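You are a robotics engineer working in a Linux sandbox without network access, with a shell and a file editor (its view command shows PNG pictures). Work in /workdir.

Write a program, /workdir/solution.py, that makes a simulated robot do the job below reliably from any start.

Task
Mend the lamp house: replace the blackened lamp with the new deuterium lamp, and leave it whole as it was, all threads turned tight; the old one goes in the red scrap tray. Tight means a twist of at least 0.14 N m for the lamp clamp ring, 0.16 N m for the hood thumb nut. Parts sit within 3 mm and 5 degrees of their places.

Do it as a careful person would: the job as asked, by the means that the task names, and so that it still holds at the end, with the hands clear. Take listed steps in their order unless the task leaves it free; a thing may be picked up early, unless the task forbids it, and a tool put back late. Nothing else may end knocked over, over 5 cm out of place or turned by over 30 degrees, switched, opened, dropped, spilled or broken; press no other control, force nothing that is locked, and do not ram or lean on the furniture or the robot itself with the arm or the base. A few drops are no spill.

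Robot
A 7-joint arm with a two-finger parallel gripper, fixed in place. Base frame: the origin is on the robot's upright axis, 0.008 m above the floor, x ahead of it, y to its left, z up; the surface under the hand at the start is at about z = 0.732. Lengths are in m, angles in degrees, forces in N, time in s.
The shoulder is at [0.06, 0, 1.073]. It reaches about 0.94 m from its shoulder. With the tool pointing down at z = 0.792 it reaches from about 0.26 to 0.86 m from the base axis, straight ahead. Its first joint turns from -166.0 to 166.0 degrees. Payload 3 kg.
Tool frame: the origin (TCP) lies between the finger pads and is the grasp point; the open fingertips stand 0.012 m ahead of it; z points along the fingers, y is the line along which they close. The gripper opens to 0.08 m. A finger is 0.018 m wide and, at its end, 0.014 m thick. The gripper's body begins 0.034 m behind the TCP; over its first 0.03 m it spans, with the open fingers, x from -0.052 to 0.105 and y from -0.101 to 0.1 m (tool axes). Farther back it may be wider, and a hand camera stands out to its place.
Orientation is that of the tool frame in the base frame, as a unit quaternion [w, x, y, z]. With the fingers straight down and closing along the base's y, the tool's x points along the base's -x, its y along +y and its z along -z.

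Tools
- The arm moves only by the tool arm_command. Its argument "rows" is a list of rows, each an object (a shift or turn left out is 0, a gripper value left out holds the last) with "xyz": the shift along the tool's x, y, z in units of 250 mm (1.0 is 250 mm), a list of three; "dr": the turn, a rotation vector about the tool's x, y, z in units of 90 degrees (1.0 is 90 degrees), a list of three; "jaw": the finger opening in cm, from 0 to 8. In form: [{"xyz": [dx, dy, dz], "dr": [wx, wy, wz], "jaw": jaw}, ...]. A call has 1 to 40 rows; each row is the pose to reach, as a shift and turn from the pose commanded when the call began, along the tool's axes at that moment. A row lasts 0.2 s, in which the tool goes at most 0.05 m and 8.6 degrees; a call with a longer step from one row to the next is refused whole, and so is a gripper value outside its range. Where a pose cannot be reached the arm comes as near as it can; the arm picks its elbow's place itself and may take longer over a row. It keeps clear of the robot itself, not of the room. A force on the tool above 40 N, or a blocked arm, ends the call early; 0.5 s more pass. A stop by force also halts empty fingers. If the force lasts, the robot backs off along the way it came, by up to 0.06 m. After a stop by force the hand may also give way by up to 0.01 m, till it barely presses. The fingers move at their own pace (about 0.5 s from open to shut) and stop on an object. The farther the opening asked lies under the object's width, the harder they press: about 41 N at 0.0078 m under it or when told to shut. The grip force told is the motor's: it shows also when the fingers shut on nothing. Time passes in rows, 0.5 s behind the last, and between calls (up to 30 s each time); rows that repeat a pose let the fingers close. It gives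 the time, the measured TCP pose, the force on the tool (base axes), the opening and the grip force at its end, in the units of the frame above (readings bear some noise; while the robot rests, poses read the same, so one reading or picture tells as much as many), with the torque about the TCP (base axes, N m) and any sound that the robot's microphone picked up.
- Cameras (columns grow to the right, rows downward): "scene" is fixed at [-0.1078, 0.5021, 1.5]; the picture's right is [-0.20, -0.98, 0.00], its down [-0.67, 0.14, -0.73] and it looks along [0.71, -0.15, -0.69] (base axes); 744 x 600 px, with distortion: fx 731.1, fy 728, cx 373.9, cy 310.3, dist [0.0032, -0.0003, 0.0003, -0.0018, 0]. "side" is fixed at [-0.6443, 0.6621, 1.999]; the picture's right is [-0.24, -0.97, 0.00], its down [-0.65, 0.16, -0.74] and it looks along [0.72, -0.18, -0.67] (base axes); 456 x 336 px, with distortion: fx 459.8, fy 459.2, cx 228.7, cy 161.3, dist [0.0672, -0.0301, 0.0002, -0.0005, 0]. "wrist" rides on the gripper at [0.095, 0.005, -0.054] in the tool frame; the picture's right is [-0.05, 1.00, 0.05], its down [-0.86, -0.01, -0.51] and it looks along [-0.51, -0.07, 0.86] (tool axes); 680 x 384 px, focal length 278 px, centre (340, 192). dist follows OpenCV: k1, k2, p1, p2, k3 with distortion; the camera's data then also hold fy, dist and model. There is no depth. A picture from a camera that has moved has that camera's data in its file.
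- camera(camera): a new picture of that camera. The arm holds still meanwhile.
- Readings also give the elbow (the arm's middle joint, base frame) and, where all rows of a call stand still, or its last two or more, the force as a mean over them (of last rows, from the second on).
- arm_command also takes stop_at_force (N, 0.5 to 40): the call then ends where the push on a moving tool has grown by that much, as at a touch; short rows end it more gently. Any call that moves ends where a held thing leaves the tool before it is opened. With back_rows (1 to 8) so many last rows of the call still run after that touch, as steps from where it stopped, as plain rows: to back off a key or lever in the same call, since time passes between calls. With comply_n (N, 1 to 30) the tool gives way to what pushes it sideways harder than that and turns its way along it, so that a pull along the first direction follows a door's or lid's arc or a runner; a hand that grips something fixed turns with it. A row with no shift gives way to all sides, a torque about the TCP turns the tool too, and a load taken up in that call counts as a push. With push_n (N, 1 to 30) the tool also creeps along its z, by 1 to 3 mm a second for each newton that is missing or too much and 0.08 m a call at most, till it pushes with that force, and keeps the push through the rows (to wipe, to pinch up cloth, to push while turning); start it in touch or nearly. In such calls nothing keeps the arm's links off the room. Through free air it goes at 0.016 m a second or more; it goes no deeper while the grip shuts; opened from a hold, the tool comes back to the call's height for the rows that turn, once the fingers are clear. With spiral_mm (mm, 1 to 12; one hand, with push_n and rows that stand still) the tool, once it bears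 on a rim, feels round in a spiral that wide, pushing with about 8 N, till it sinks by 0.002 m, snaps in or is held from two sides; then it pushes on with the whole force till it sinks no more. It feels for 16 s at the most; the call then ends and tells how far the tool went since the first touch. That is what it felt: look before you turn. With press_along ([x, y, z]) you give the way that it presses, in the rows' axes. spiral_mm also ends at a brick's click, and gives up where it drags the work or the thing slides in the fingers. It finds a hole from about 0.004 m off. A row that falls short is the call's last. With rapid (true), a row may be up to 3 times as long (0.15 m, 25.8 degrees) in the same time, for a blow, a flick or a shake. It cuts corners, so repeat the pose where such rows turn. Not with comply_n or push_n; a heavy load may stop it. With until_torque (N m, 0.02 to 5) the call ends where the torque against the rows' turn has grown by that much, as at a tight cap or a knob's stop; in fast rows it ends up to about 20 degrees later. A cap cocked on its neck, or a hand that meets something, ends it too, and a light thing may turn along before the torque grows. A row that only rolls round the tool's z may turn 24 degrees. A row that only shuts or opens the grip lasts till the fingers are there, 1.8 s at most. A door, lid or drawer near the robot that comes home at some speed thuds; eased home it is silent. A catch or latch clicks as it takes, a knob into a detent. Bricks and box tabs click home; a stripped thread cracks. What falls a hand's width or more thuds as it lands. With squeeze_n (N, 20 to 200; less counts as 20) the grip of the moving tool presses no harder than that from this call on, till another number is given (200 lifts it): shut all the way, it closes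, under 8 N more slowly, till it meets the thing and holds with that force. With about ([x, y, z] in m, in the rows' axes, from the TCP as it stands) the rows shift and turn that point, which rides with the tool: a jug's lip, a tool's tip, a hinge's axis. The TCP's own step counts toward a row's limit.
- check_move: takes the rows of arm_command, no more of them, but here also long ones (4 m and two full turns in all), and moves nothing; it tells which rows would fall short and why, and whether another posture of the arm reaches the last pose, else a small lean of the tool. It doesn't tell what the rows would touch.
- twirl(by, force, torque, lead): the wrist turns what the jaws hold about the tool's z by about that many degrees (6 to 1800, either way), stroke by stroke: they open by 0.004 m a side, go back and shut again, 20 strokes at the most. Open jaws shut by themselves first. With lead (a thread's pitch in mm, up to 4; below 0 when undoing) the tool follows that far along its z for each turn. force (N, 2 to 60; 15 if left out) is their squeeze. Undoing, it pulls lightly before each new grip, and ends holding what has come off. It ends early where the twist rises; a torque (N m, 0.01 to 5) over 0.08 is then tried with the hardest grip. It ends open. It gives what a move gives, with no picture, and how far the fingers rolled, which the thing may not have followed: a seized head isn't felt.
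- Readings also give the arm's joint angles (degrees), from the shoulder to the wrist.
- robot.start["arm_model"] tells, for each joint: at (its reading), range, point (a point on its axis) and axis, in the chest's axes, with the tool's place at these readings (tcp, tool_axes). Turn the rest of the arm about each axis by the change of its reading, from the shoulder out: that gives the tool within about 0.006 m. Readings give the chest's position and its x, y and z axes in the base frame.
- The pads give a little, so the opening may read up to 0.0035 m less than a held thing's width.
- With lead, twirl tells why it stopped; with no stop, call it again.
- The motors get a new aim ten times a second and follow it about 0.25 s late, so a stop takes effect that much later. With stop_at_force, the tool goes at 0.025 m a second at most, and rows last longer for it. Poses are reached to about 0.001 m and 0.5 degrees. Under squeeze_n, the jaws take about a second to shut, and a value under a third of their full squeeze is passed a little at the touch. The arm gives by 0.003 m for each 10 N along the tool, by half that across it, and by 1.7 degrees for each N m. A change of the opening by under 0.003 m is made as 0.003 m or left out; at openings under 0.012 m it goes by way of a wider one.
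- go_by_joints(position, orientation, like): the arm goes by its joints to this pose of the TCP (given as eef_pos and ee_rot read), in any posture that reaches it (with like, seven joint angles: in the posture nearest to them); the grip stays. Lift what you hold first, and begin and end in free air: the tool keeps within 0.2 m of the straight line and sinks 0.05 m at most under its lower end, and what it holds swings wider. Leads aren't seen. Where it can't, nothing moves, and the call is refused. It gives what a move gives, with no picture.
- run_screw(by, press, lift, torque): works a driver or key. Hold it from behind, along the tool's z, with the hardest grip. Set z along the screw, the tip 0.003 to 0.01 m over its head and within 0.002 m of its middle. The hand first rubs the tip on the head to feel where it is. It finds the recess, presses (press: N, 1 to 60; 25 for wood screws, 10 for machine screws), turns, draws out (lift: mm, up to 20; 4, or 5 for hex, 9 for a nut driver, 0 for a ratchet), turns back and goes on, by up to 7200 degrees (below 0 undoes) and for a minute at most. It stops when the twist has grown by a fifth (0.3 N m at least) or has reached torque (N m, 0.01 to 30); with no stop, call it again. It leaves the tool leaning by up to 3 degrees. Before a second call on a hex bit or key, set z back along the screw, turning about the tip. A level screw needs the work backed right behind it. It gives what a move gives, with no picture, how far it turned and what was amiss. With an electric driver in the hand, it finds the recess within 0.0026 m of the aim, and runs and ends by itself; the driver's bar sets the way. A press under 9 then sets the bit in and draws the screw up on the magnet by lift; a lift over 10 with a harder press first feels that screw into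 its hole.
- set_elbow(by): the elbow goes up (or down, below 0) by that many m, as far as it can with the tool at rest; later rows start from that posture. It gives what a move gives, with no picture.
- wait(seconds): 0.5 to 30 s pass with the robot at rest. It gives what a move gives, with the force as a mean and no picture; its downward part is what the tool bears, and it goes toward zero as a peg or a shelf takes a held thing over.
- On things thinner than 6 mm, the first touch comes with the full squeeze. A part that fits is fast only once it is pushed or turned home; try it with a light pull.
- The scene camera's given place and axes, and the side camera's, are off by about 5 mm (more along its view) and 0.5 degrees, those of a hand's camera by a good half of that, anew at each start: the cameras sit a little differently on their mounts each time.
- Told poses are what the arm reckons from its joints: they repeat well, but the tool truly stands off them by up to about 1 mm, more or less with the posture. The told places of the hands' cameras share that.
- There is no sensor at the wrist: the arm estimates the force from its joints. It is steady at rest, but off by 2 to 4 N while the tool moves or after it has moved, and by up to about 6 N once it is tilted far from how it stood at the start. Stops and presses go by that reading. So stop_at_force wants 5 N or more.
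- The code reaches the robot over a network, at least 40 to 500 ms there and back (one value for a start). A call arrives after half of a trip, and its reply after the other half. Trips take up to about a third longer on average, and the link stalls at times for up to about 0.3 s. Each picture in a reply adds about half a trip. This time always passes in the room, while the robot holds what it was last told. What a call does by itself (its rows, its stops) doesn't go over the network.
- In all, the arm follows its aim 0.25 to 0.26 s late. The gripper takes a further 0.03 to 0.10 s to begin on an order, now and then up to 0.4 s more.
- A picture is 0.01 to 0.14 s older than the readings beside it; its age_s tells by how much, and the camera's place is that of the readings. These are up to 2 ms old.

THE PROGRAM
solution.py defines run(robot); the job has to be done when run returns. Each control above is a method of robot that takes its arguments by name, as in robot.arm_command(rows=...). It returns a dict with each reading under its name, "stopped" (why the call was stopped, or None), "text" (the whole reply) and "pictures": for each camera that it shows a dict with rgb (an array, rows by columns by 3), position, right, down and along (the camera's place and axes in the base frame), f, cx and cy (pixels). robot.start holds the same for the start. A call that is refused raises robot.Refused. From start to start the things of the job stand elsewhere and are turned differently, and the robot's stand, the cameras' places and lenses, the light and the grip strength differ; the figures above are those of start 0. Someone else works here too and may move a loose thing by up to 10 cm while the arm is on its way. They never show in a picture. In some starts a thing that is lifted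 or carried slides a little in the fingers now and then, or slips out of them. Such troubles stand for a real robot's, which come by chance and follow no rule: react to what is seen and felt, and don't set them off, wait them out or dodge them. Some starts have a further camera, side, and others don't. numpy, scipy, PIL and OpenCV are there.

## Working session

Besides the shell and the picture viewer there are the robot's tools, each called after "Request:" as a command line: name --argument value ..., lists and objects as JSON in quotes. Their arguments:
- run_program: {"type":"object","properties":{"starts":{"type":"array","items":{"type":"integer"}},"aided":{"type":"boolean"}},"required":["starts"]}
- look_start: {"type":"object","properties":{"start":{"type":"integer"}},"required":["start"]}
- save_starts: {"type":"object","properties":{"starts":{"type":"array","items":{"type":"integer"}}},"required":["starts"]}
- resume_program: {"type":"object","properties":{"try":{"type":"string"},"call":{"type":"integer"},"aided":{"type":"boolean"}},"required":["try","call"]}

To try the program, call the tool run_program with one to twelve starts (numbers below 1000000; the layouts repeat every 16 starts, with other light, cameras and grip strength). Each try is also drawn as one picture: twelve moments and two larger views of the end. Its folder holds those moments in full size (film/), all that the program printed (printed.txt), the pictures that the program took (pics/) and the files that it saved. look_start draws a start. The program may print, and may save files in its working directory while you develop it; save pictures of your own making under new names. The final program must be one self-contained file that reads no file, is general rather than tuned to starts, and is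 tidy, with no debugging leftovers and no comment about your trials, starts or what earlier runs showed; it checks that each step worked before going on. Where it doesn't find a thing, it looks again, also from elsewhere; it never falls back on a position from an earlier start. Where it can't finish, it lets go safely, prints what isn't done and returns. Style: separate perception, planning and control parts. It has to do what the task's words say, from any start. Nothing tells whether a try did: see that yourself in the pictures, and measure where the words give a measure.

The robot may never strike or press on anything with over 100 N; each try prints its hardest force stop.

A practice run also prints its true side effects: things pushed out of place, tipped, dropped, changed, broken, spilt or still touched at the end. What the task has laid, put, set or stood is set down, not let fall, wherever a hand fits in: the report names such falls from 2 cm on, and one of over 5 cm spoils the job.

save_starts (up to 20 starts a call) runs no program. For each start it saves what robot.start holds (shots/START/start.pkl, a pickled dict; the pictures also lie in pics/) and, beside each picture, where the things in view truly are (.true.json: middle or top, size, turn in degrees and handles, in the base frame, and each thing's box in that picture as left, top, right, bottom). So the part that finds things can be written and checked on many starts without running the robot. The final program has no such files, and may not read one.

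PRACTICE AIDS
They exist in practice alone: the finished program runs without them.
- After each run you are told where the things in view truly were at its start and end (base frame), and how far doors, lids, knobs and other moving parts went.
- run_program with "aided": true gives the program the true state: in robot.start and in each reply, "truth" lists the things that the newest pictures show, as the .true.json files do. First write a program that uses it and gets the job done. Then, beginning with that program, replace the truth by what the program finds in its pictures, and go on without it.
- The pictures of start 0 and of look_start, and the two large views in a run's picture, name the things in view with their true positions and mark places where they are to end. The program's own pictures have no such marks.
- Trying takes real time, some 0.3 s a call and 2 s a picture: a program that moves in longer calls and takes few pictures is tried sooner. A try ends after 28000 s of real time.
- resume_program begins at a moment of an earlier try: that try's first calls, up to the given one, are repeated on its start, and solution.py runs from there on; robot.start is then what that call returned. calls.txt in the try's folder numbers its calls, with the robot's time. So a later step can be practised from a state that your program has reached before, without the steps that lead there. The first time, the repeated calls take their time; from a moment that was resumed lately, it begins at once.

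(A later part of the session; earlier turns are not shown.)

View /tmp/m0.png

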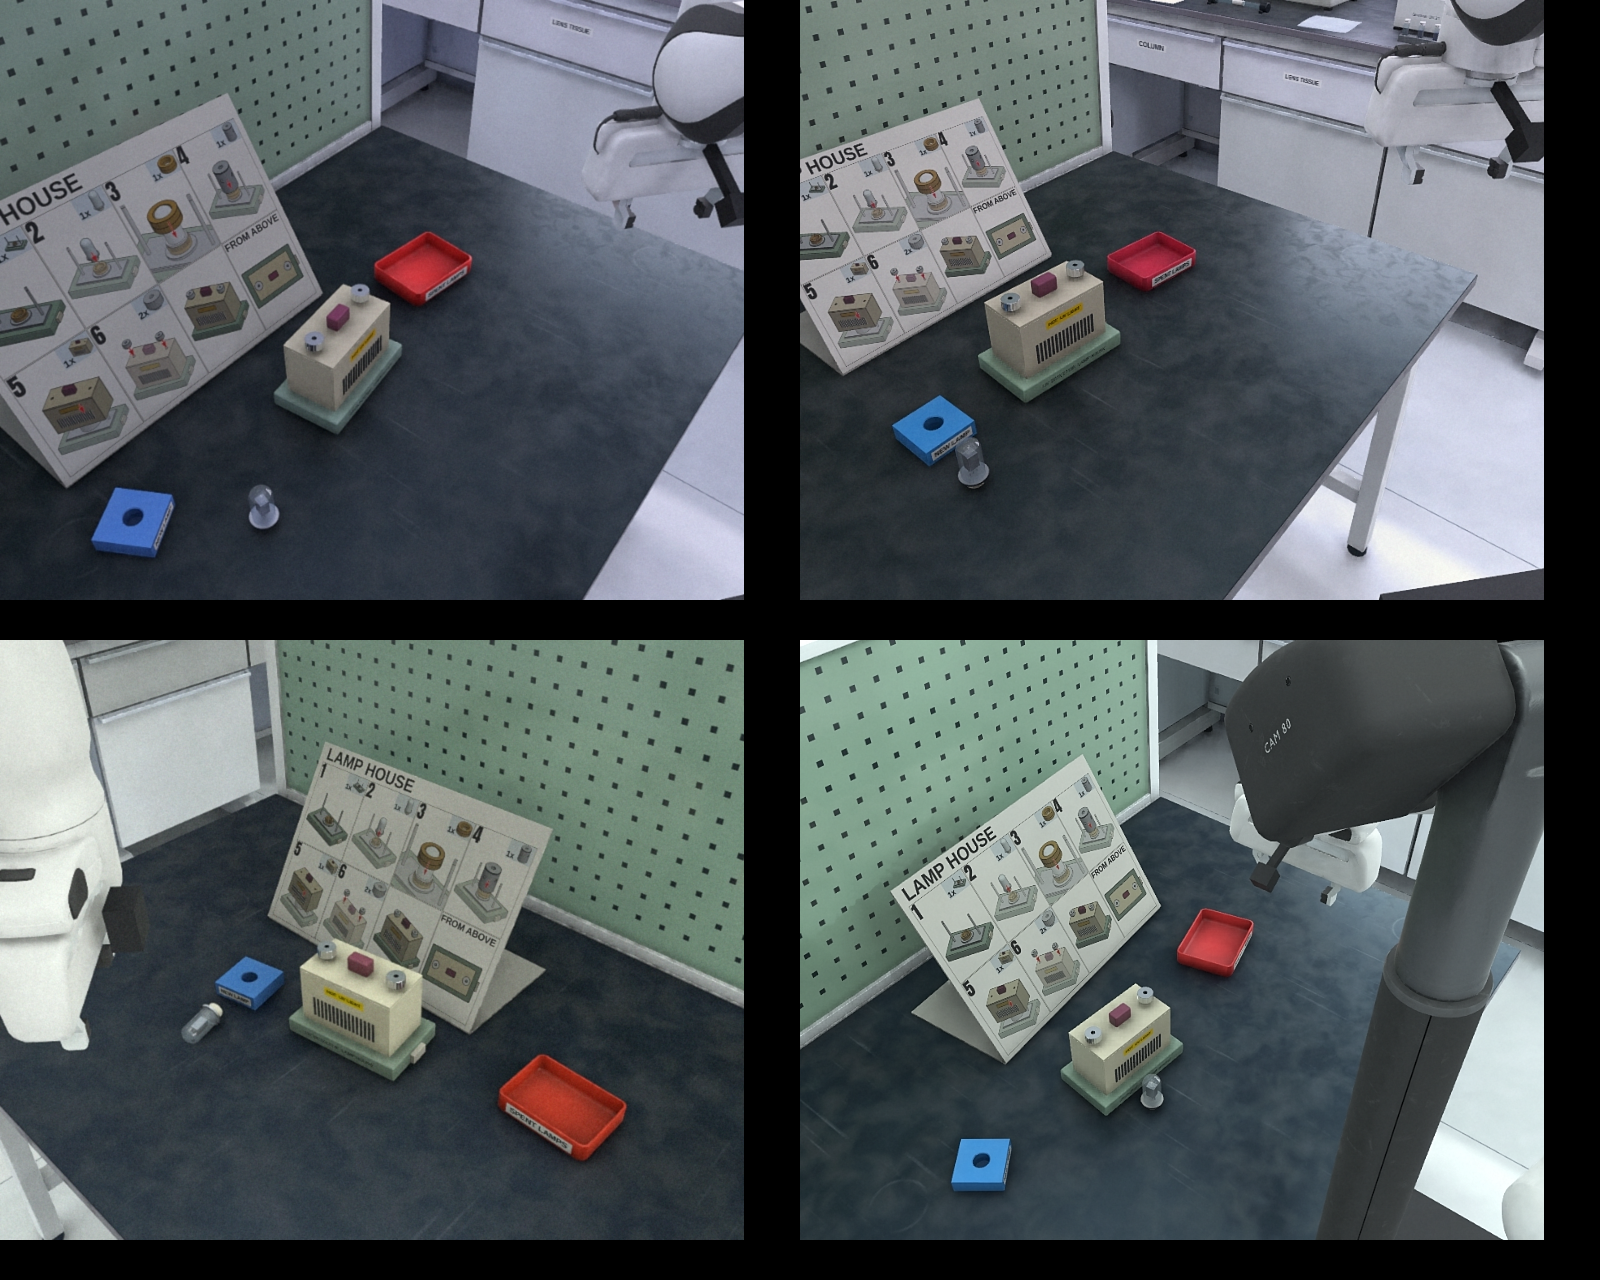

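View /tmp/m1.png

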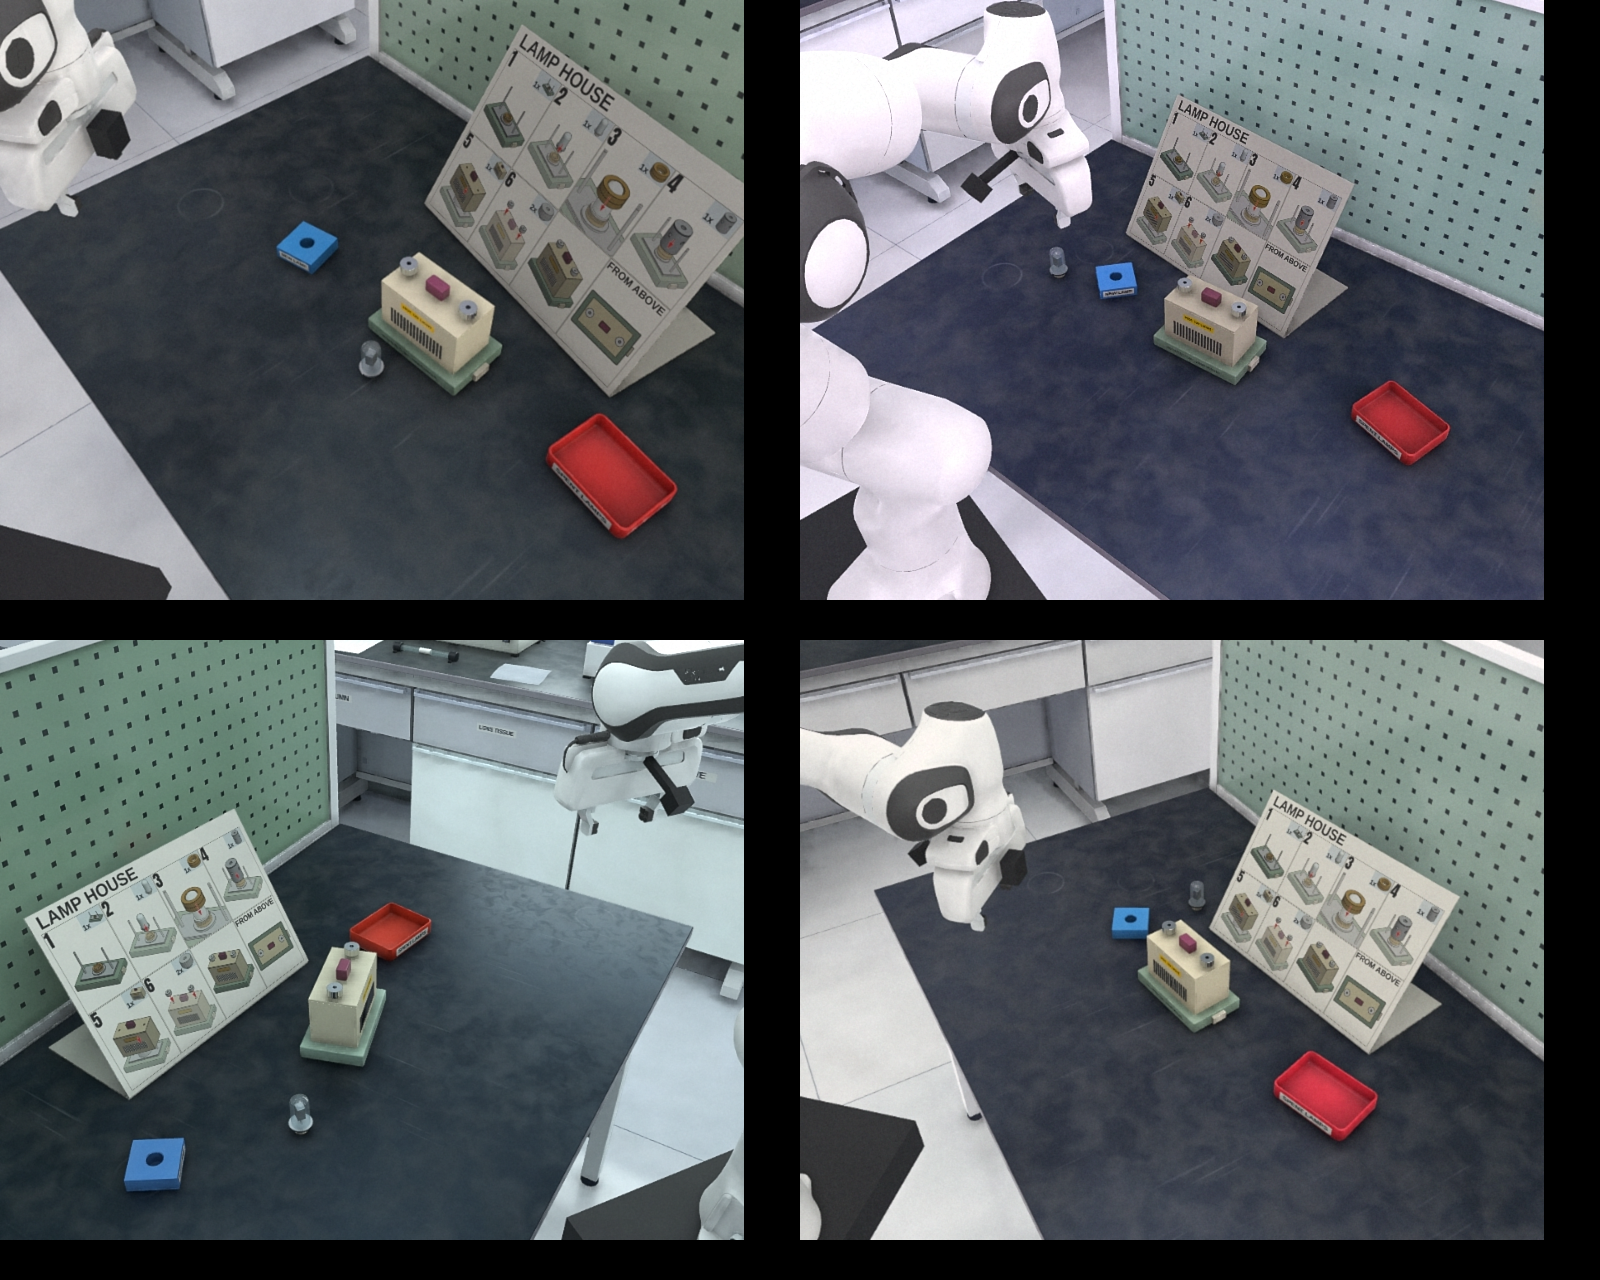

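View /tmp/m2.png

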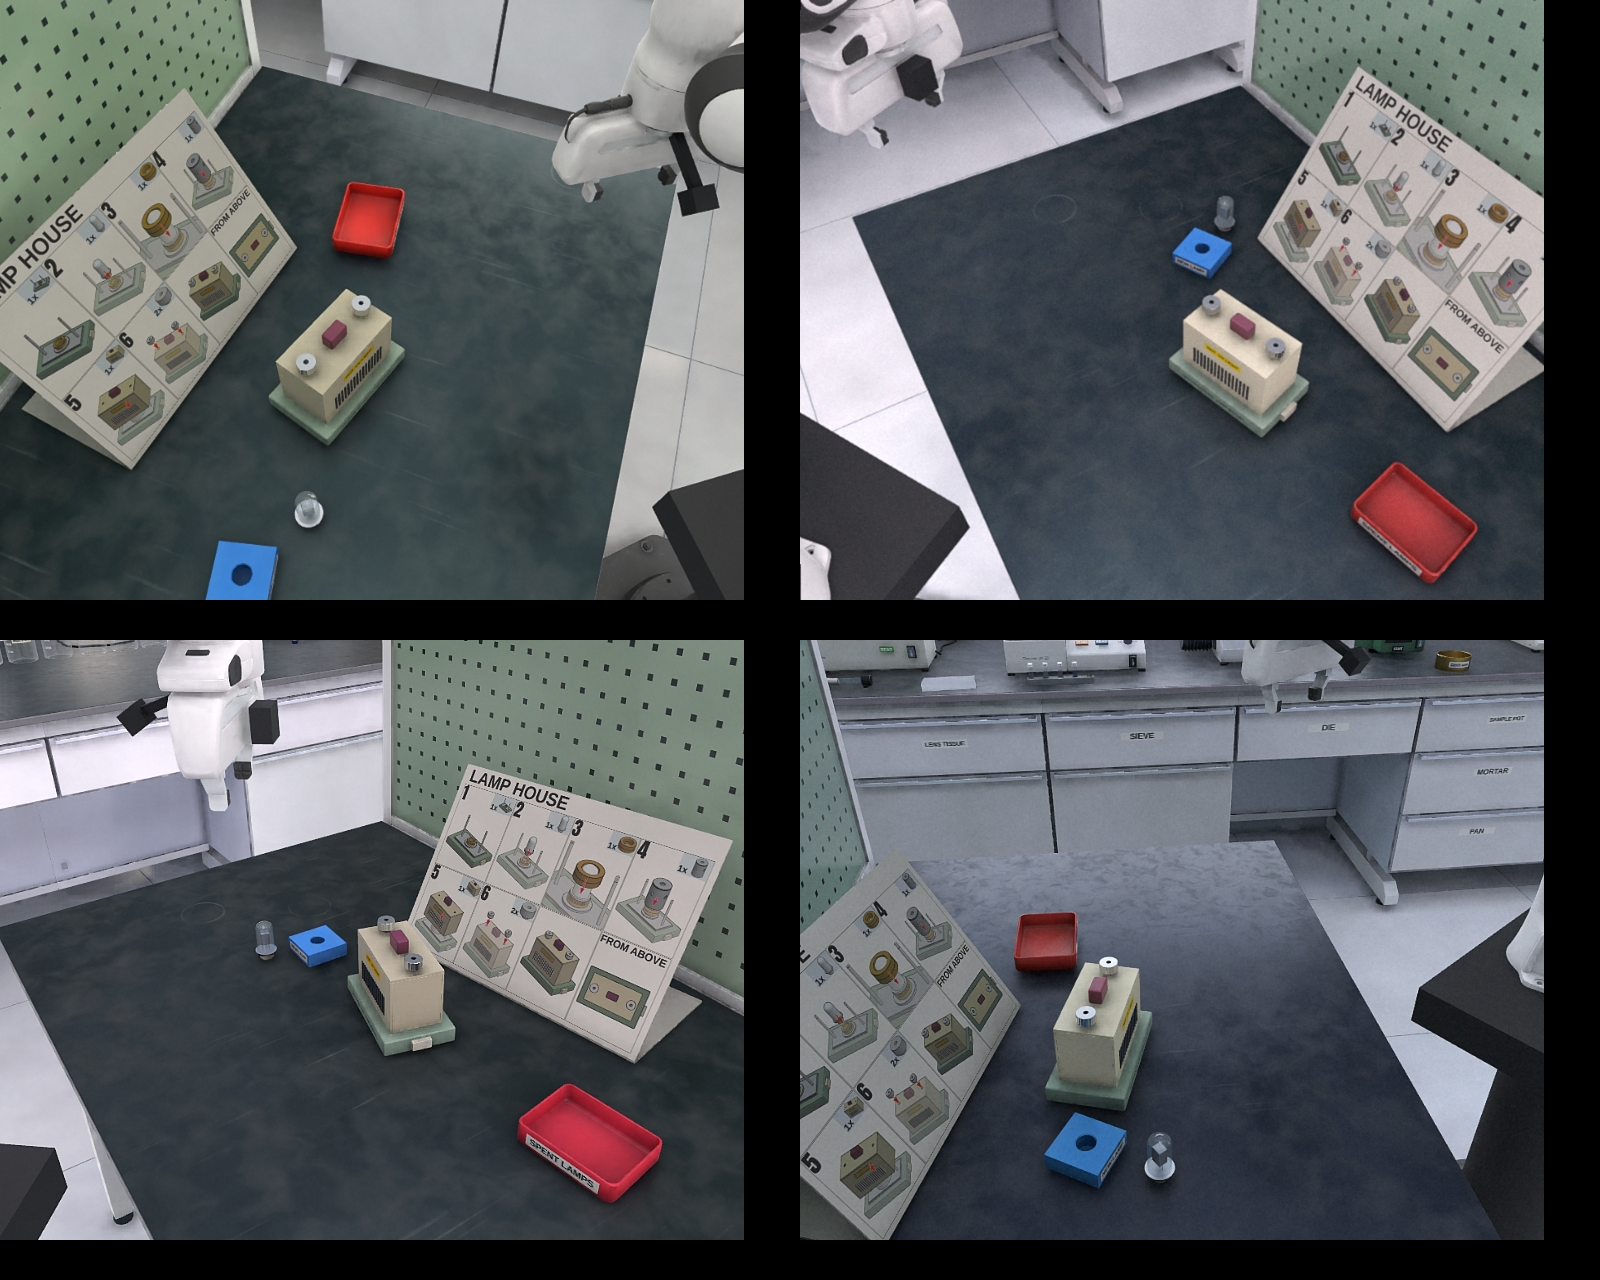

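View /tmp/m3.png

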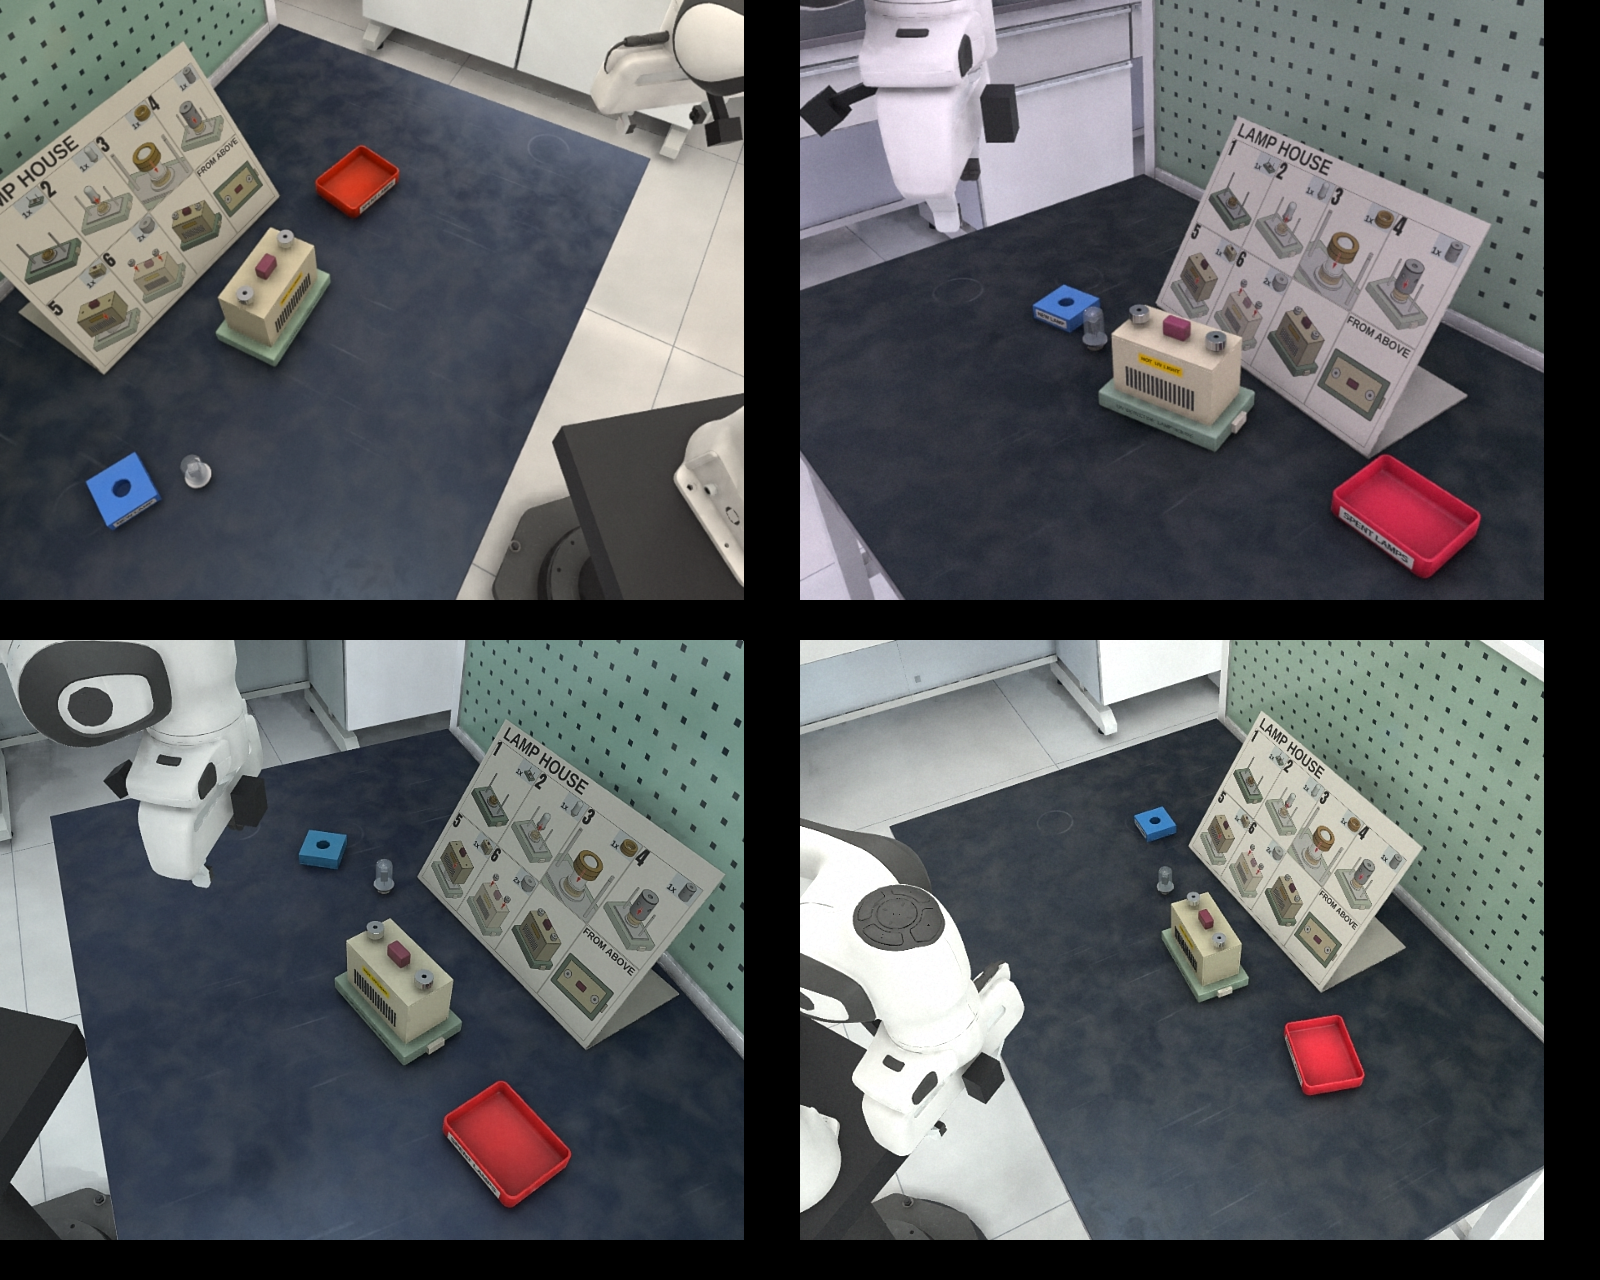

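Request:
save_starts --starts '[16,17,18,19,20,21,22,23,24,25,26,27,28,29,30,31,34,50,1002,5007]'

```text
shots/16: start.pkl, pics/000_scene.true.json, pics/000_wrist.true.json, pics/000_side.true.json
shots/17: start.pkl, pics/000_scene.true.json, pics/000_wrist.true.json, pics/000_side.true.json
shots/18: start.pkl, pics/000_scene.true.json, pics/000_wrist.true.json, pics/000_side.true.json
shots/19: start.pkl, pics/000_scene.true.json, pics/000_wrist.true.json, pics/000_side.true.json
shots/20: start.pkl, pics/000_scene.true.json, pics/000_wrist.true.json, pics/000_side.true.json
shots/21: start.pkl, pics/000_scene.true.json, pics/000_wrist.true.json, pics/000_side.true.json
shots/22: start.pkl, pics/000_scene.true.json, pics/000_wrist.true.json, pics/000_side.true.json
shots/23: start.pkl, pics/000_scene.true.json, pics/000_wrist.true.json, pics/000_side.true.json
shots/24: start.pkl, pics/000_scene.true.json, pics/000_wrist.true.json, pics/000_side.true.json
shots/25: start.pkl, pics/000_scene.true.json, pics/000_wrist.true.json, pics/000_side.true.json
shots/26: start.pkl, pics/000_scene.true.json, pics/000_wrist.true.json, pics/000_side.true.json
shots/27: start.pkl, pics/000_scene.true.json, pics/000_wrist.true.json, pics/000_side.true.json
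shots/28: start.pkl, pics/000_scene.true.json, pics/000_wrist.true.json, pics/000_side.true.json
shots/29: start.pkl, pics/000_scene.true.json, pics/000_wrist.true.json, pics/000_side.true.json
shots/30: start.pkl, pics/000_scene.true.json, pics/000_wrist.true.json, pics/000_side.true.json
shots/31: start.pkl, pics/000_scene.true.json, pics/000_wrist.true.json, pics/000_side.true.json
shots/34: start.pkl, pics/000_scene.true.json, pics/000_wrist.true.json, pics/000_side.true.json
shots/50: start.pkl, pics/000_scene.true.json, pics/000_wrist.true.json, pics/000_side.true.json
shots/1002: start.pkl, pics/000_scene.true.json, pics/000_wrist.true.json, pics/000_side.true.json
shots/5007: start.pkl, pics/000_scene.true.json, pics/000_wrist.true.json, pics/000_side.true.json
```

```bash
cd /workdir && mkdir -p dev && cat > dev/summ.py <<'EOF'
import json,pickle,numpy as np,os,sys
def truth(s):
    seen={}
    for c in ['scene','side','wrist']:
        try: t=json.load(open(f'/workdir/shots/{s}/pics/000_{c}.true.json'))
        except: continue
        for th in t['things']:
            th.pop('box',None)
            L=seen.setdefault(th['name'],[])
            if th not in L: L.append(th)
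    return seen
if __name__=='__main__':
  for s in sorted(map(int,os.listdir('shots')),key=lambda s:(s%16,s)):
    if len(sys.argv)>1 and s<int(sys.argv[1]): continue
    d=pickle.load(open(f'shots/{s}/start.pkl','rb'))
    T=truth(s)
    l=T.get('new deuterium lamp',[{}])[0]; h=T['lamp hood'][0]; t=[x for x in T['red scrap tray'] if 'top' in x][0]
    print(s%16,s,len(d['pictures']),'lamp',l.get('centre'),l.get('tilt'),l.get('yaw'),'hood',h['centre'],h['yaw'],h['size'][0],'tray',t['top'],t['yaw'])
EOF
python3 dev/summ.py
python3 -c "
from PIL import Image
im=Image.open('/workdir/shots/4/pics/000_scene.png').crop((420,20,744,400)).resize((972,1140),Image.LANCZOS); im.save('/tmp/a.png')"
```

```text
0 0 3 lamp [0.363, 0.523, 0.763] 0 -155.0 hood [0.561, 0.398, 0.81] -44.0 0.136 tray [0.753, 0.228, 0.736] -58.0
0 16 3 lamp [0.363, 0.523, 0.763] 0 -155.0 hood [0.561, 0.398, 0.81] -44.0 0.136 tray [0.753, 0.228, 0.736] -58.0
1 1 3 lamp [0.365, 0.611, 0.772] 0 130.0 hood [0.573, 0.519, 0.818] -52.0 0.137 tray [0.777, 0.349, 0.744] -54.0
1 17 3 lamp [0.365, 0.611, 0.772] 0 130.0 hood [0.573, 0.519, 0.818] -53.0 0.137 tray [0.777, 0.349, 0.744] -54.0
2 2 3 lamp [0.39, 0.463, 0.748] 95 123.0 hood [0.607, 0.44, 0.812] -39.0 0.139 tray [0.838, 0.281, 0.736] -49.0
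2 18 3 lamp [0.39, 0.463, 0.748] 95 123.0 hood [0.607, 0.44, 0.812] -39.0 0.139 tray [0.838, 0.281, 0.736] -49.0
2 34 3 lamp [0.39, 0.463, 0.748] 95 123.0 hood [0.607, 0.44, 0.812] -39.0 0.139 tray [0.838, 0.281, 0.736] -49.0
2 50 3 lamp [0.39, 0.463, 0.748] 95 123.0 hood [0.607, 0.44, 0.812] -39.0 0.139 tray [0.838, 0.281, 0.736] -49.0
3 3 3 lamp [0.073, 0.542, 0.761] 0 99.0 hood [0.102, 0.62, 0.806] -7.0 0.132 tray [0.401, 0.652, 0.735] 14.0
3 19 3 lamp [0.073, 0.542, 0.761] 0 99.0 hood [0.102, 0.62, 0.806] -7.0 0.132 tray [0.401, 0.652, 0.735] 14.0
4 4 3 lamp [0.322, 0.537, 0.765] 0 -101.0 hood [0.393, 0.609, 0.811] -30.0 0.135 tray [0.645, 0.458, 0.738] -40.0
4 20 3 lamp [0.322, 0.537, 0.765] 0 -101.0 hood [0.393, 0.609, 0.811] -30.0 0.135 tray [0.645, 0.459, 0.738] -40.0
5 5 3 lamp [0.533, 0.424, 0.778] 0 -82.0 hood [0.628, 0.098, 0.824] -74.0 0.137 tray [0.744, -0.222, 0.75] -92.0
5 21 3 lamp [0.533, 0.424, 0.778] 0 -82.0 hood [0.628, 0.098, 0.824] -74.0 0.137 tray [0.744, -0.222, 0.75] -92.0
6 6 3 lamp [0.433, 0.47, 0.771] 0 1.0 hood [0.604, 0.336, 0.816] -36.0 0.134 tray [0.805, 0.166, 0.743] -63.0
6 22 3 lamp [0.433, 0.47, 0.771] 0 1.0 hood [0.604, 0.336, 0.816] -36.0 0.134 tray [0.805, 0.165, 0.743] -63.0
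7 7 3 lamp [0.456, 0.808, 0.775] 0 72.0 hood [0.495, 0.569, 0.82] -39.0 0.133 tray [0.748, 0.395, 0.748] -31.0
7 23 3 lamp [0.456, 0.808, 0.775] 0 72.0 hood [0.495, 0.569, 0.82] -39.0 0.133 tray [0.748, 0.395, 0.748] -31.0
8 8 3 lamp [0.254, 0.662, 0.775] 0 -86.0 hood [0.429, 0.581, 0.822] -53.0 0.139 tray [0.69, 0.466, 0.746] -27.0
8 24 3 lamp [0.254, 0.662, 0.775] 0 -86.0 hood [0.429, 0.582, 0.822] -53.0 0.139 tray [0.69, 0.466, 0.746] -27.0
9 9 3 lamp [0.224, 0.829, 0.782] 0 177.0 hood [0.385, 0.557, 0.829] -13.0 0.14 tray [0.67, 0.466, 0.753] -18.0
9 25 3 lamp [0.224, 0.829, 0.782] 0 177.0 hood [0.385, 0.557, 0.829] -13.0 0.14 tray [0.67, 0.466, 0.753] -18.0
10 10 3 lamp [0.306, 0.635, 0.766] 0 18.0 hood [0.523, 0.505, 0.811] -65.0 0.134 tray [0.749, 0.276, 0.739] -43.0
10 26 3 lamp [0.306, 0.635, 0.766] 0 18.0 hood [0.523, 0.504, 0.811] -65.0 0.134 tray [0.749, 0.276, 0.739] -43.0
10 1002 3 lamp [0.306, 0.635, 0.766] 0 18.0 hood [0.523, 0.504, 0.811] -65.0 0.134 tray [0.749, 0.276, 0.739] -43.0
11 11 3 lamp [0.167, 0.722, 0.767] 0 177.0 hood [0.354, 0.66, 0.813] -52.0 0.136 tray [0.622, 0.569, 0.739] -36.0
11 27 3 lamp [0.167, 0.722, 0.767] 0 177.0 hood [0.354, 0.66, 0.813] -52.0 0.136 tray [0.622, 0.569, 0.739] -36.0
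12 12 3 lamp [0.181, 0.715, 0.775] 0 -85.0 hood [0.421, 0.588, 0.822] -38.0 0.137 tray [0.646, 0.421, 0.747] -53.0
12 28 3 lamp [0.181, 0.715, 0.775] 0 -85.0 hood [0.421, 0.588, 0.822] -38.0 0.137 tray [0.646, 0.421, 0.747] -53.0
13 13 3 lamp [0.449, 0.613, 0.762] 0 -117.0 hood [0.556, 0.482, 0.808] -33.0 0.136 tray [0.789, 0.284, 0.734] -51.0
13 29 3 lamp [0.449, 0.613, 0.762] 0 -117.0 hood [0.556, 0.482, 0.808] -33.0 0.136 tray [0.789, 0.284, 0.734] -51.0
14 14 3 lamp [0.498, 0.585, 0.761] 0 -76.0 hood [0.571, 0.355, 0.806] -40.0 0.132 tray [0.741, 0.187, 0.735] -41.0
14 30 3 lamp [0.498, 0.585, 0.761] 0 -76.0 hood [0.571, 0.355, 0.806] -40.0 0.132 tray [0.741, 0.186, 0.735] -41.0
15 15 3 lamp [0.262, 0.775, 0.769] 0 -75.0 hood [0.408, 0.655, 0.814] -37.0 0.131 tray [0.672, 0.567, 0.743] -50.0
15 31 3 lamp [0.262, 0.775, 0.769] 0 -75.0 hood [0.408, 0.655, 0.814] -37.0 0.131 tray [0.672, 0.567, 0.743] -50.0
15 5007 3 lamp [0.262, 0.775, 0.769] 0 -75.0 hood [0.408, 0.655, 0.814] -37.0 0.131 tray [0.672, 0.567, 0.743] -50.0
```

View /tmp/a.png

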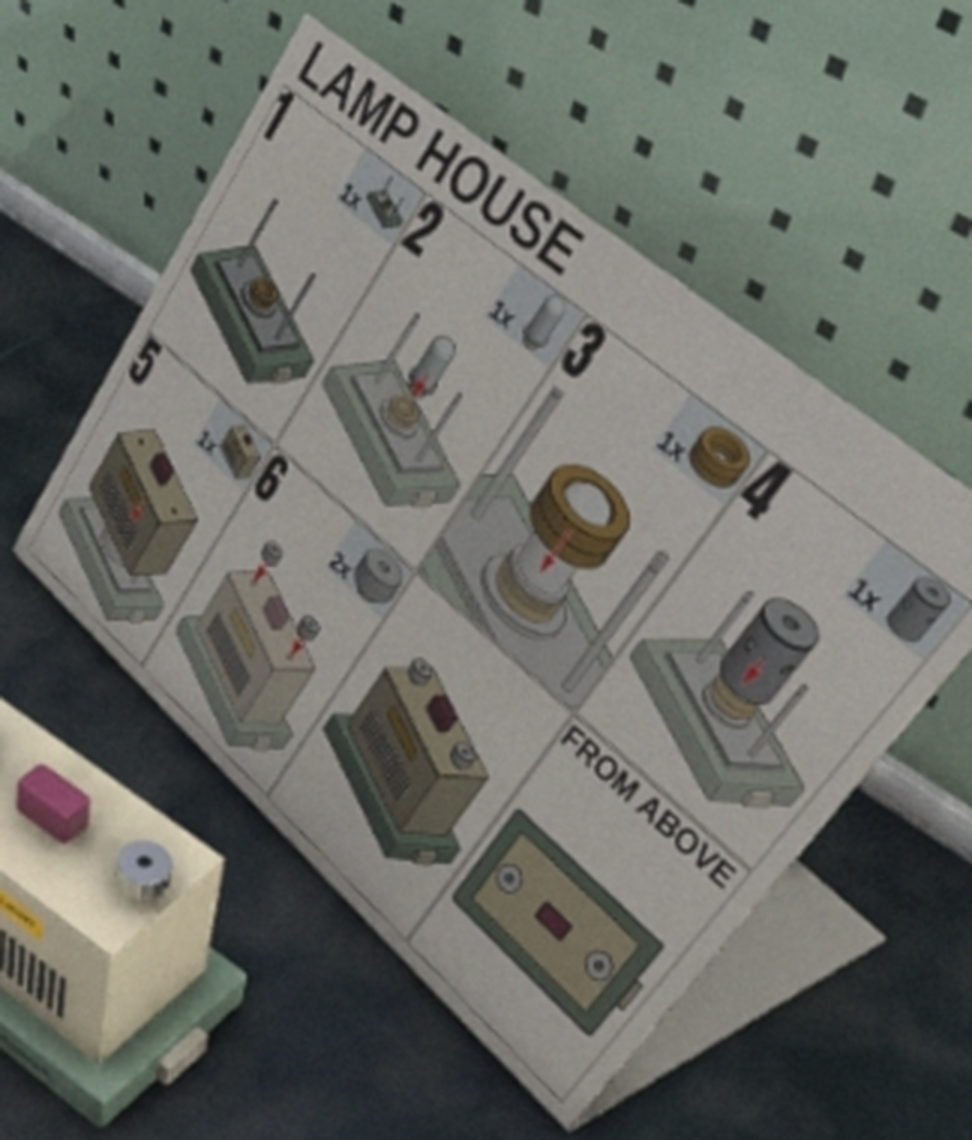

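```bash
cd /workdir && cat > dev/xlib.py <<'EOF'
import numpy as np, pickle
from scipy.spatial.transform import Rotation as Rot
DOWN=np.diag([-1.,1.,-1.])
def Rz(a): return Rot.from_euler('z',a,degrees=True).as_matrix()
def down(psi): return Rz(psi)@DOWN
def q2R(q): return Rot.from_quat([q[1],q[2],q[3],q[0]]).as_matrix()
def R2q(R):
    q=Rot.from_matrix(R).as_quat(); return [q[3],q[0],q[1],q[2]]
class X:
    def __init__(s,robot):
        s.r=robot; s.n=0; s.truth={}; s.take(robot.start,'start')
    def take(s,o,tag=''):
        s.o=o
        if 'eef_pos' in o:
            s.p=np.array(o['eef_pos']); s.R=q2R(o['ee_rot'])
            s.psi=np.degrees(np.arctan2(-s.R[1,0],-s.R[0,0]))
            print(f"[{s.n}] {tag} t={o['clock']} p={o['eef_pos']} psi={s.psi:.1f} z={np.round(s.R[:2,2],3)} F={o['wrist_force']} M={o['moment']} gap={o['finger_gap']} g={o['grip_force']} stop={o['stopped']}")
            extra=[l for l in o['text'].split('\n') if l.split(':')[0] not in ('clock','eef_pos','ee_rot','wrist_force','moment','finger_gap','grip_force','joint angles','elbow','chest position','chest axes')]
            if extra: print('     ',extra)
        if o.get('truth'):
            s.tl=o['truth']
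        s.n+=1
        return o
    def T(s,name): return [t for t in s.tl if t['name']==name]
    def rows(s,p,R,jaw=None,step=0.04,astep=8,hold=0):
        d=s.R.T@(np.array(p)-s.p); w=Rot.from_matrix(s.R.T@R).as_rotvec(degrees=True)
        n=int(max(1,np.ceil(np.linalg.norm(d)/step),np.ceil(np.linalg.norm(w)/astep)))
        rows=[]
        for i in list(range(1,n+1))+[n]*hold:
            r={'xyz':(d*i/n/0.25).tolist(),'dr':(w*i/n/90).tolist()}
            if jaw is not None: r['jaw']=jaw*100
            rows.append(r)
        return rows
    def go(s,p=None,R=None,jaw=None,step=0.04,astep=8,hold=0,tag='go',**k):
        p=s.p if p is None else p; R=s.R if R is None else R
        return s.take(s.r.arm_command(rows=s.rows(p,R,jaw,step,astep,hold),**k),tag)
    def jaw(s,j,**k):
        return s.take(s.r.arm_command(rows=[{'jaw':j*100}],**k),'jaw')
    def cam(s,c='wrist',show=False):
        o=s.r.camera(camera=c); s.n+=1
        if o.get('truth'):
            s.tl=o['truth']
            if show:
                for t in s.tl: print('    ',{k:v for k,v in t.items() if k!='box'})
        return o['pictures'][c]
    def twirl(s,**k): return s.take(s.r.twirl(**k),'twirl %s'%k)
EOF
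cat > dev/e1.py <<'EOF'
def run(robot):
    x=X(robot)
    print(robot.start['truth'])
    h=x.T('lamp hood')[0]; c=np.array(h['centre']); yaw=h['yaw']; nuts=[np.array(n['centre']) for n in x.T('hood thumb nut')]
    psi=yaw+90
    o=x.go([c[0],c[1],1.0],down(psi)); print(o['text'], list(o), list(o['pictures']))
    x.cam(show=True)
    x.go([c[0],c[1],0.90],down(psi)); x.cam(); x.cam('scene')
    n=nuts[0]
    x.go([n[0],n[1],0.90],down(psi),jaw=0.04); x.cam()
    x.go([n[0],n[1],n[2]+0.007],down(psi),stop_at_force=8); x.cam()
    o=x.twirl(by=-360,lead=-1.0); print(o['text']); x.cam(show=True)
    o=x.twirl(by=-1080,lead=-1.0); print(o['text']); x.cam(show=True); x.cam('scene')
EOF
cat dev/xlib.py dev/e1.py > solution.py
```

```text
(no output)
```

Request:
run_program --starts '[0]' --aided true

```text
start 0: the program ran to its end; ended at 110 s after 14 calls; force stops 0; side effects: the hand isn't clear of lh shield; lh nut was turned back after it was tightened; picture: runs/003_start0/film.png
truly, at the start (base frame, m): new deuterium lamp middle [0.363, 0.523, 0.763], turned -155.0 degrees; lamp hood middle [0.561, 0.398, 0.81], turned -44.0 degrees; hood thumb nut middle [0.523, 0.434, 0.851], turned 19.0 degrees; hood thumb nut middle [0.599, 0.362, 0.85], turned 131.0 degrees; red scrap tray top [0.753, 0.228, 0.736], turned -58.0 degrees
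truly, at the end (base frame, m): new deuterium lamp middle [0.363, 0.523, 0.763], turned -155.0 degrees; lamp hood middle [0.561, 0.398, 0.81], turned -44.0 degrees; hood thumb nut middle [0.523, 0.434, 0.855], turned -129.0 degrees; hood thumb nut middle [0.599, 0.362, 0.85], turned 131.0 degrees; red scrap tray top [0.753, 0.228, 0.736], turned -58.0 degrees; lamp house base middle [0.564, 0.396, 0.789], turned -44.0 degrees; leaflet middle [0.679, 0.636, 0.875], turned -52.0 degrees; lamp holder middle [0.388, 0.668, 0.743], turned -20.0 degrees; red scrap tray middle [0.753, 0.228, 0.747], turned -58.0 degrees
0.174, 0.101, 0.115], 'yaw': -44.0, 'tilt': 0, 'foot_top_z': [0.732, 0.847]}
     {'name': 'leaflet', 'centre': [0.679, 0.636, 0.875], 'size': [0.454, 0.208, 0.287], 'yaw': -52.0, 'tilt': 0, 'foot_top_z': [0.732, 1.019]}
     {'name': 'lamp holder', 'centre': [0.388, 0.668, 0.743], 'size': [0.068, 0.068, 0.023], 'yaw': -20.0, 'tilt': 0, 'foot_top_z': [0.732, 0.755]}
     {'name': 'red scrap tray', 'centre': [0.753, 0.228, 0.747], 'size': [0.13, 0.1, 0.03], 'yaw': -58.0, 'tilt': 0, 'foot_top_z': [0.732, 0.761]}
[12] twirl {'by': -1080, 'lead': -1.0} t=108.3 p=[0.5229, 0.434, 0.862] psi=-93.1 z=[ 0.003 -0.009] F=[0.0, 0.9, -0.7] M=[-0.09, -0.14, -0.07] gap=0.036 g=0.0 stop=None
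      ['mean force: [0.03, 0.87, -0.81]', 'fingers rolled: -940.0', 'strokes: 6']
clock: 108.3
eef_pos: [0.5229, 0.434, 0.862]
ee_rot: [0.004, 0.726, 0.688, -0.002]
wrist_force: [0.0, 0.9, -0.7]
mean force: [0.03, 0.87, -0.81]
moment: [-0.09, -0.14, -0.07]
finger_gap: 0.036
grip_force: 0.0
joint angles: [-2.2, 45.1, 51.1, 105.3, -44.9, 52.5, -196.5]
elbow: [0.3232, 0.054, 1.2588]
chest position: [-0.0001, 0.0001, 1.0729]
chest axes: [[1.0, 0.0, 0.0], [0.0, 1.0, 0.0], [0.0, 0.0, 1.0]]
fingers rolled: -940.0
strokes: 6
     {'name': 'new deuterium lamp', 'centre': [0.363, 0.523, 0.763], 'size': [0.034, 0.034, 0.063], 'yaw': -155.0, 'tilt': 0, 'foot_top_z': [0.732, 0.795]}
     {'name': 'lamp hood', 'centre': [0.561, 0.398, 0.81], 'size': [0.136, 0.074, 0.105], 'yaw': -44.0, 'tilt': 0, 'foot_top_z': [0.757, 0.862]}
     {'name': 'hood thumb nut', 'centre': [0.523, 0.434, 0.855], 'size': [0.024, 0.023, 0.017], 'yaw': -129.0, 'tilt': 0, 'foot_top_z': [0.846, 0.863]}
     {'name': 'hood thumb nut', 'centre': [0.599, 0.362, 0.85], 'size': [0.024, 0.023, 0.017], 'yaw': 131.0, 'tilt': 0, 'foot_top_z': [0.842, 0.859]}
     {'name': 'red scrap tray', 'top': [0.753, 0.228, 0.736], 'size': [0.12, 0.09], 'yaw': -58.0}
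     {'name': 'lamp house base', 'centre': [0.564, 0.396, 0.789], 'size': [0.174, 0.101, 0.115], 'yaw': -44.0, 'tilt': 0, 'foot_top_z': [0.732, 0.847]}
     {'name': 'leaflet', 'centre': [0.679, 0.636, 0.875], 'size': [0.454, 0.208, 0.287], 'yaw': -52.0, 'tilt': 0, 'foot_top_z': [0.732, 1.019]}
     {'name': 'lamp holder', 'centre': [0.388, 0.668, 0.743], 'size': [0.068, 0.068, 0.023], 'yaw': -20.0, 'tilt': 0, 'foot_top_z': [0.732, 0.755]}
     {'name': 'red scrap tray', 'centre': [0.753, 0.228, 0.747], 'size': [0.13, 0.1, 0.03], 'yaw': -58.0, 'tilt': 0, 'foot_top_z': [0.732, 0.761]}
```

```bash
cd /workdir; ls runs/003_start0 runs/003_start0/*/; grep -v "'name'" runs/003_start0/printed.txt | cut -c1-260 | head -50; cat runs/003_start0/calls.txt | cut -c1-150
```

```text
runs/003_start0:
calls.txt
film
film.png
pics
printed.txt
solution.py

runs/003_start0/film/:
00_0s.png
01_5s.png
02_5s.png
03_6s.png
04_12s.png
05_12s.png
06_37s.png
07_37s.png
08_108s.png
09_110s.png
10_110s.png
11_110s.png

runs/003_start0/pics/:
000_scene.json
000_scene.png
000_side.json
000_side.png
000_wrist.json
000_wrist.png
002_wrist.json
002_wrist.png
005_wrist.json
005_wrist.png
006_scene.json
006_scene.png
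008_wrist.json
008_wrist.png
010_wrist.json
010_wrist.png
014_wrist.json
014_wrist.png
017_wrist.json
017_wrist.png
018_scene.json
018_scene.png
[0] start t=0.0 p=[0.4504, 0.0609, 1.0448] psi=-0.0 z=[0. 0.] F=[0.0, -0.1, 0.0] M=[0.03, 0.01, 0.0] gap=0.0799 g=0.0 stop=None
[1] go t=2.7 p=[0.5607, 0.3984, 1.0] psi=46.3 z=[0. 0.] F=[-0.9, -1.0, 0.4] M=[0.1, -0.21, -0.01] gap=0.0799 g=0.0 stop=None
      ["joints allow a turn about the tool's z of: [130.0, -230.0]"]
clock: 2.7
eef_pos: [0.5607, 0.3984, 1.0]
ee_rot: [0.0, -0.393, 0.92, 0.0]
wrist_force: [-0.9, -1.0, 0.4]
moment: [0.1, -0.21, -0.01]
finger_gap: 0.0799
grip_force: 0.0
joint angles: [24.4, 20.3, 15.7, 102.7, -6.4, 57.9, -3.7]
elbow: [0.218, 0.096, 1.3421]
joints allow a turn about the tool's z of: [130.0, -230.0]
chest position: [-0.0003, -0.0, 1.0729]
chest axes: [[1.0, 0.0, 0.0002], [0.0, 1.0, 0.0001], [-0.0002, -0.0001, 1.0]] ['stopped', 'text', 'clock', 'eef_pos', 'ee_rot', 'wrist_force', 'moment', 'finger_gap', 'grip_force', 'joint angles', 'elbow', "joints allow a turn about the tool's z of", 'chest po
[3] go t=5.0 p=[0.5615, 0.3984, 0.9002] psi=45.7 z=[-0.001 -0.003] F=[-0.6, -0.2, -0.4] M=[-0.09, -0.2, 0.06] gap=0.0799 g=0.1 stop=None
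      ["joints allow a turn about the tool's z of: [130.0, -230.0]"]
[6] go t=8.0 p=[0.523, 0.433, 0.8993] psi=46.0 z=[-0.002 -0.001] F=[0.9, 0.1, -1.4] M=[-0.03, -0.05, 0.03] gap=0.0401 g=0.1 stop=None
      ["joints allow a turn about the tool's z of: [150.0, -240.0]"]
[8] go t=11.3 p=[0.5226, 0.4339, 0.8587] psi=46.2 z=[-0.003  0.001] F=[0.4, 0.3, -0.8] M=[-0.14, -0.14, 0.19] gap=0.0401 g=0.1 stop=None
      ["joints allow a turn about the tool's z of: [150.0, -240.0]"]
[10] twirl {'by': -360, 'lead': -1.0} t=36.9 p=[0.5231, 0.4342, 0.8596] psi=-133.9 z=[-0.001  0.002] F=[-0.9, 0.0, -0.8] M=[0.04, -0.2, -0.01] gap=0.037 g=0.0 stop=None
      ['mean force: [-0.84, -0.12, -0.75]', 'fingers rolled: -360.0', 'strokes: 3']
clock: 36.9
eef_pos: [0.5231, 0.4342, 0.8596]
ee_rot: [-0.001, 0.92, 0.391, 0.0]
wrist_force: [-0.9, 0.0, -0.8]
mean force: [-0.84, -0.12, -0.75]
moment: [0.04, -0.2, -0.01]
finger_gap: 0.037
grip_force: 0.0
joint angles: [1.8, 42.0, 45.6, 106.0, -39.1, 49.0, -159.1]
elbow: [0.3121, 0.067, 1.2689]
chest position: [-0.0001, 0.0001, 1.0729]
chest axes: [[1.0, 0.0, 0.0], [0.0, 1.0, 0.0], [0.0, 0.0, 1.0]]
fingers rolled: -360.0
strokes: 3
[12] twirl {'by': -1080, 'lead': -1.0} t=108.3 p=[0.5229, 0.434, 0.862] psi=-93.1 z=[ 0.003 -0.009] F=[0.0, 0.9, -0.7] M=[-0.09, -0.14, -0.07] gap=0.036 g=0.0 stop=None
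      ['mean force: [0.03, 0.87, -0.81]', 'fingers rolled: -940.0', 'strokes: 6']
clock: 108.3
eef_pos: [0.5229, 0.434, 0.862]
ee_rot: [0.004, 0.726, 0.688, -0.002]
wrist_force: [0.0, 0.9, -0.7]
mean force: [0.03, 0.87, -0.81]
moment: [-0.09, -0.14, -0.07]
finger_gap: 0.036
grip_force: 0.0
joint angles: [-2.2, 45.1, 51.1, 105.3, -44.9, 52.5, -196.5]
elbow: [0.3232, 0.054, 1.2588]
chest position: [-0.0001, 0.0001, 1.0729]
1 2.7 s arm_command
2 3.2 s camera
3 5.0 s arm_command
4 5.5 s camera
5 6.3 s camera
6 8.0 s arm_command
7 8.4 s camera
8 11.3 s arm_command
9 11.8 s camera
10 36.9 s twirl
11 37.4 s camera
12 108.3 s twirl
13 108.8 s camera
14 109.6 s camera
```

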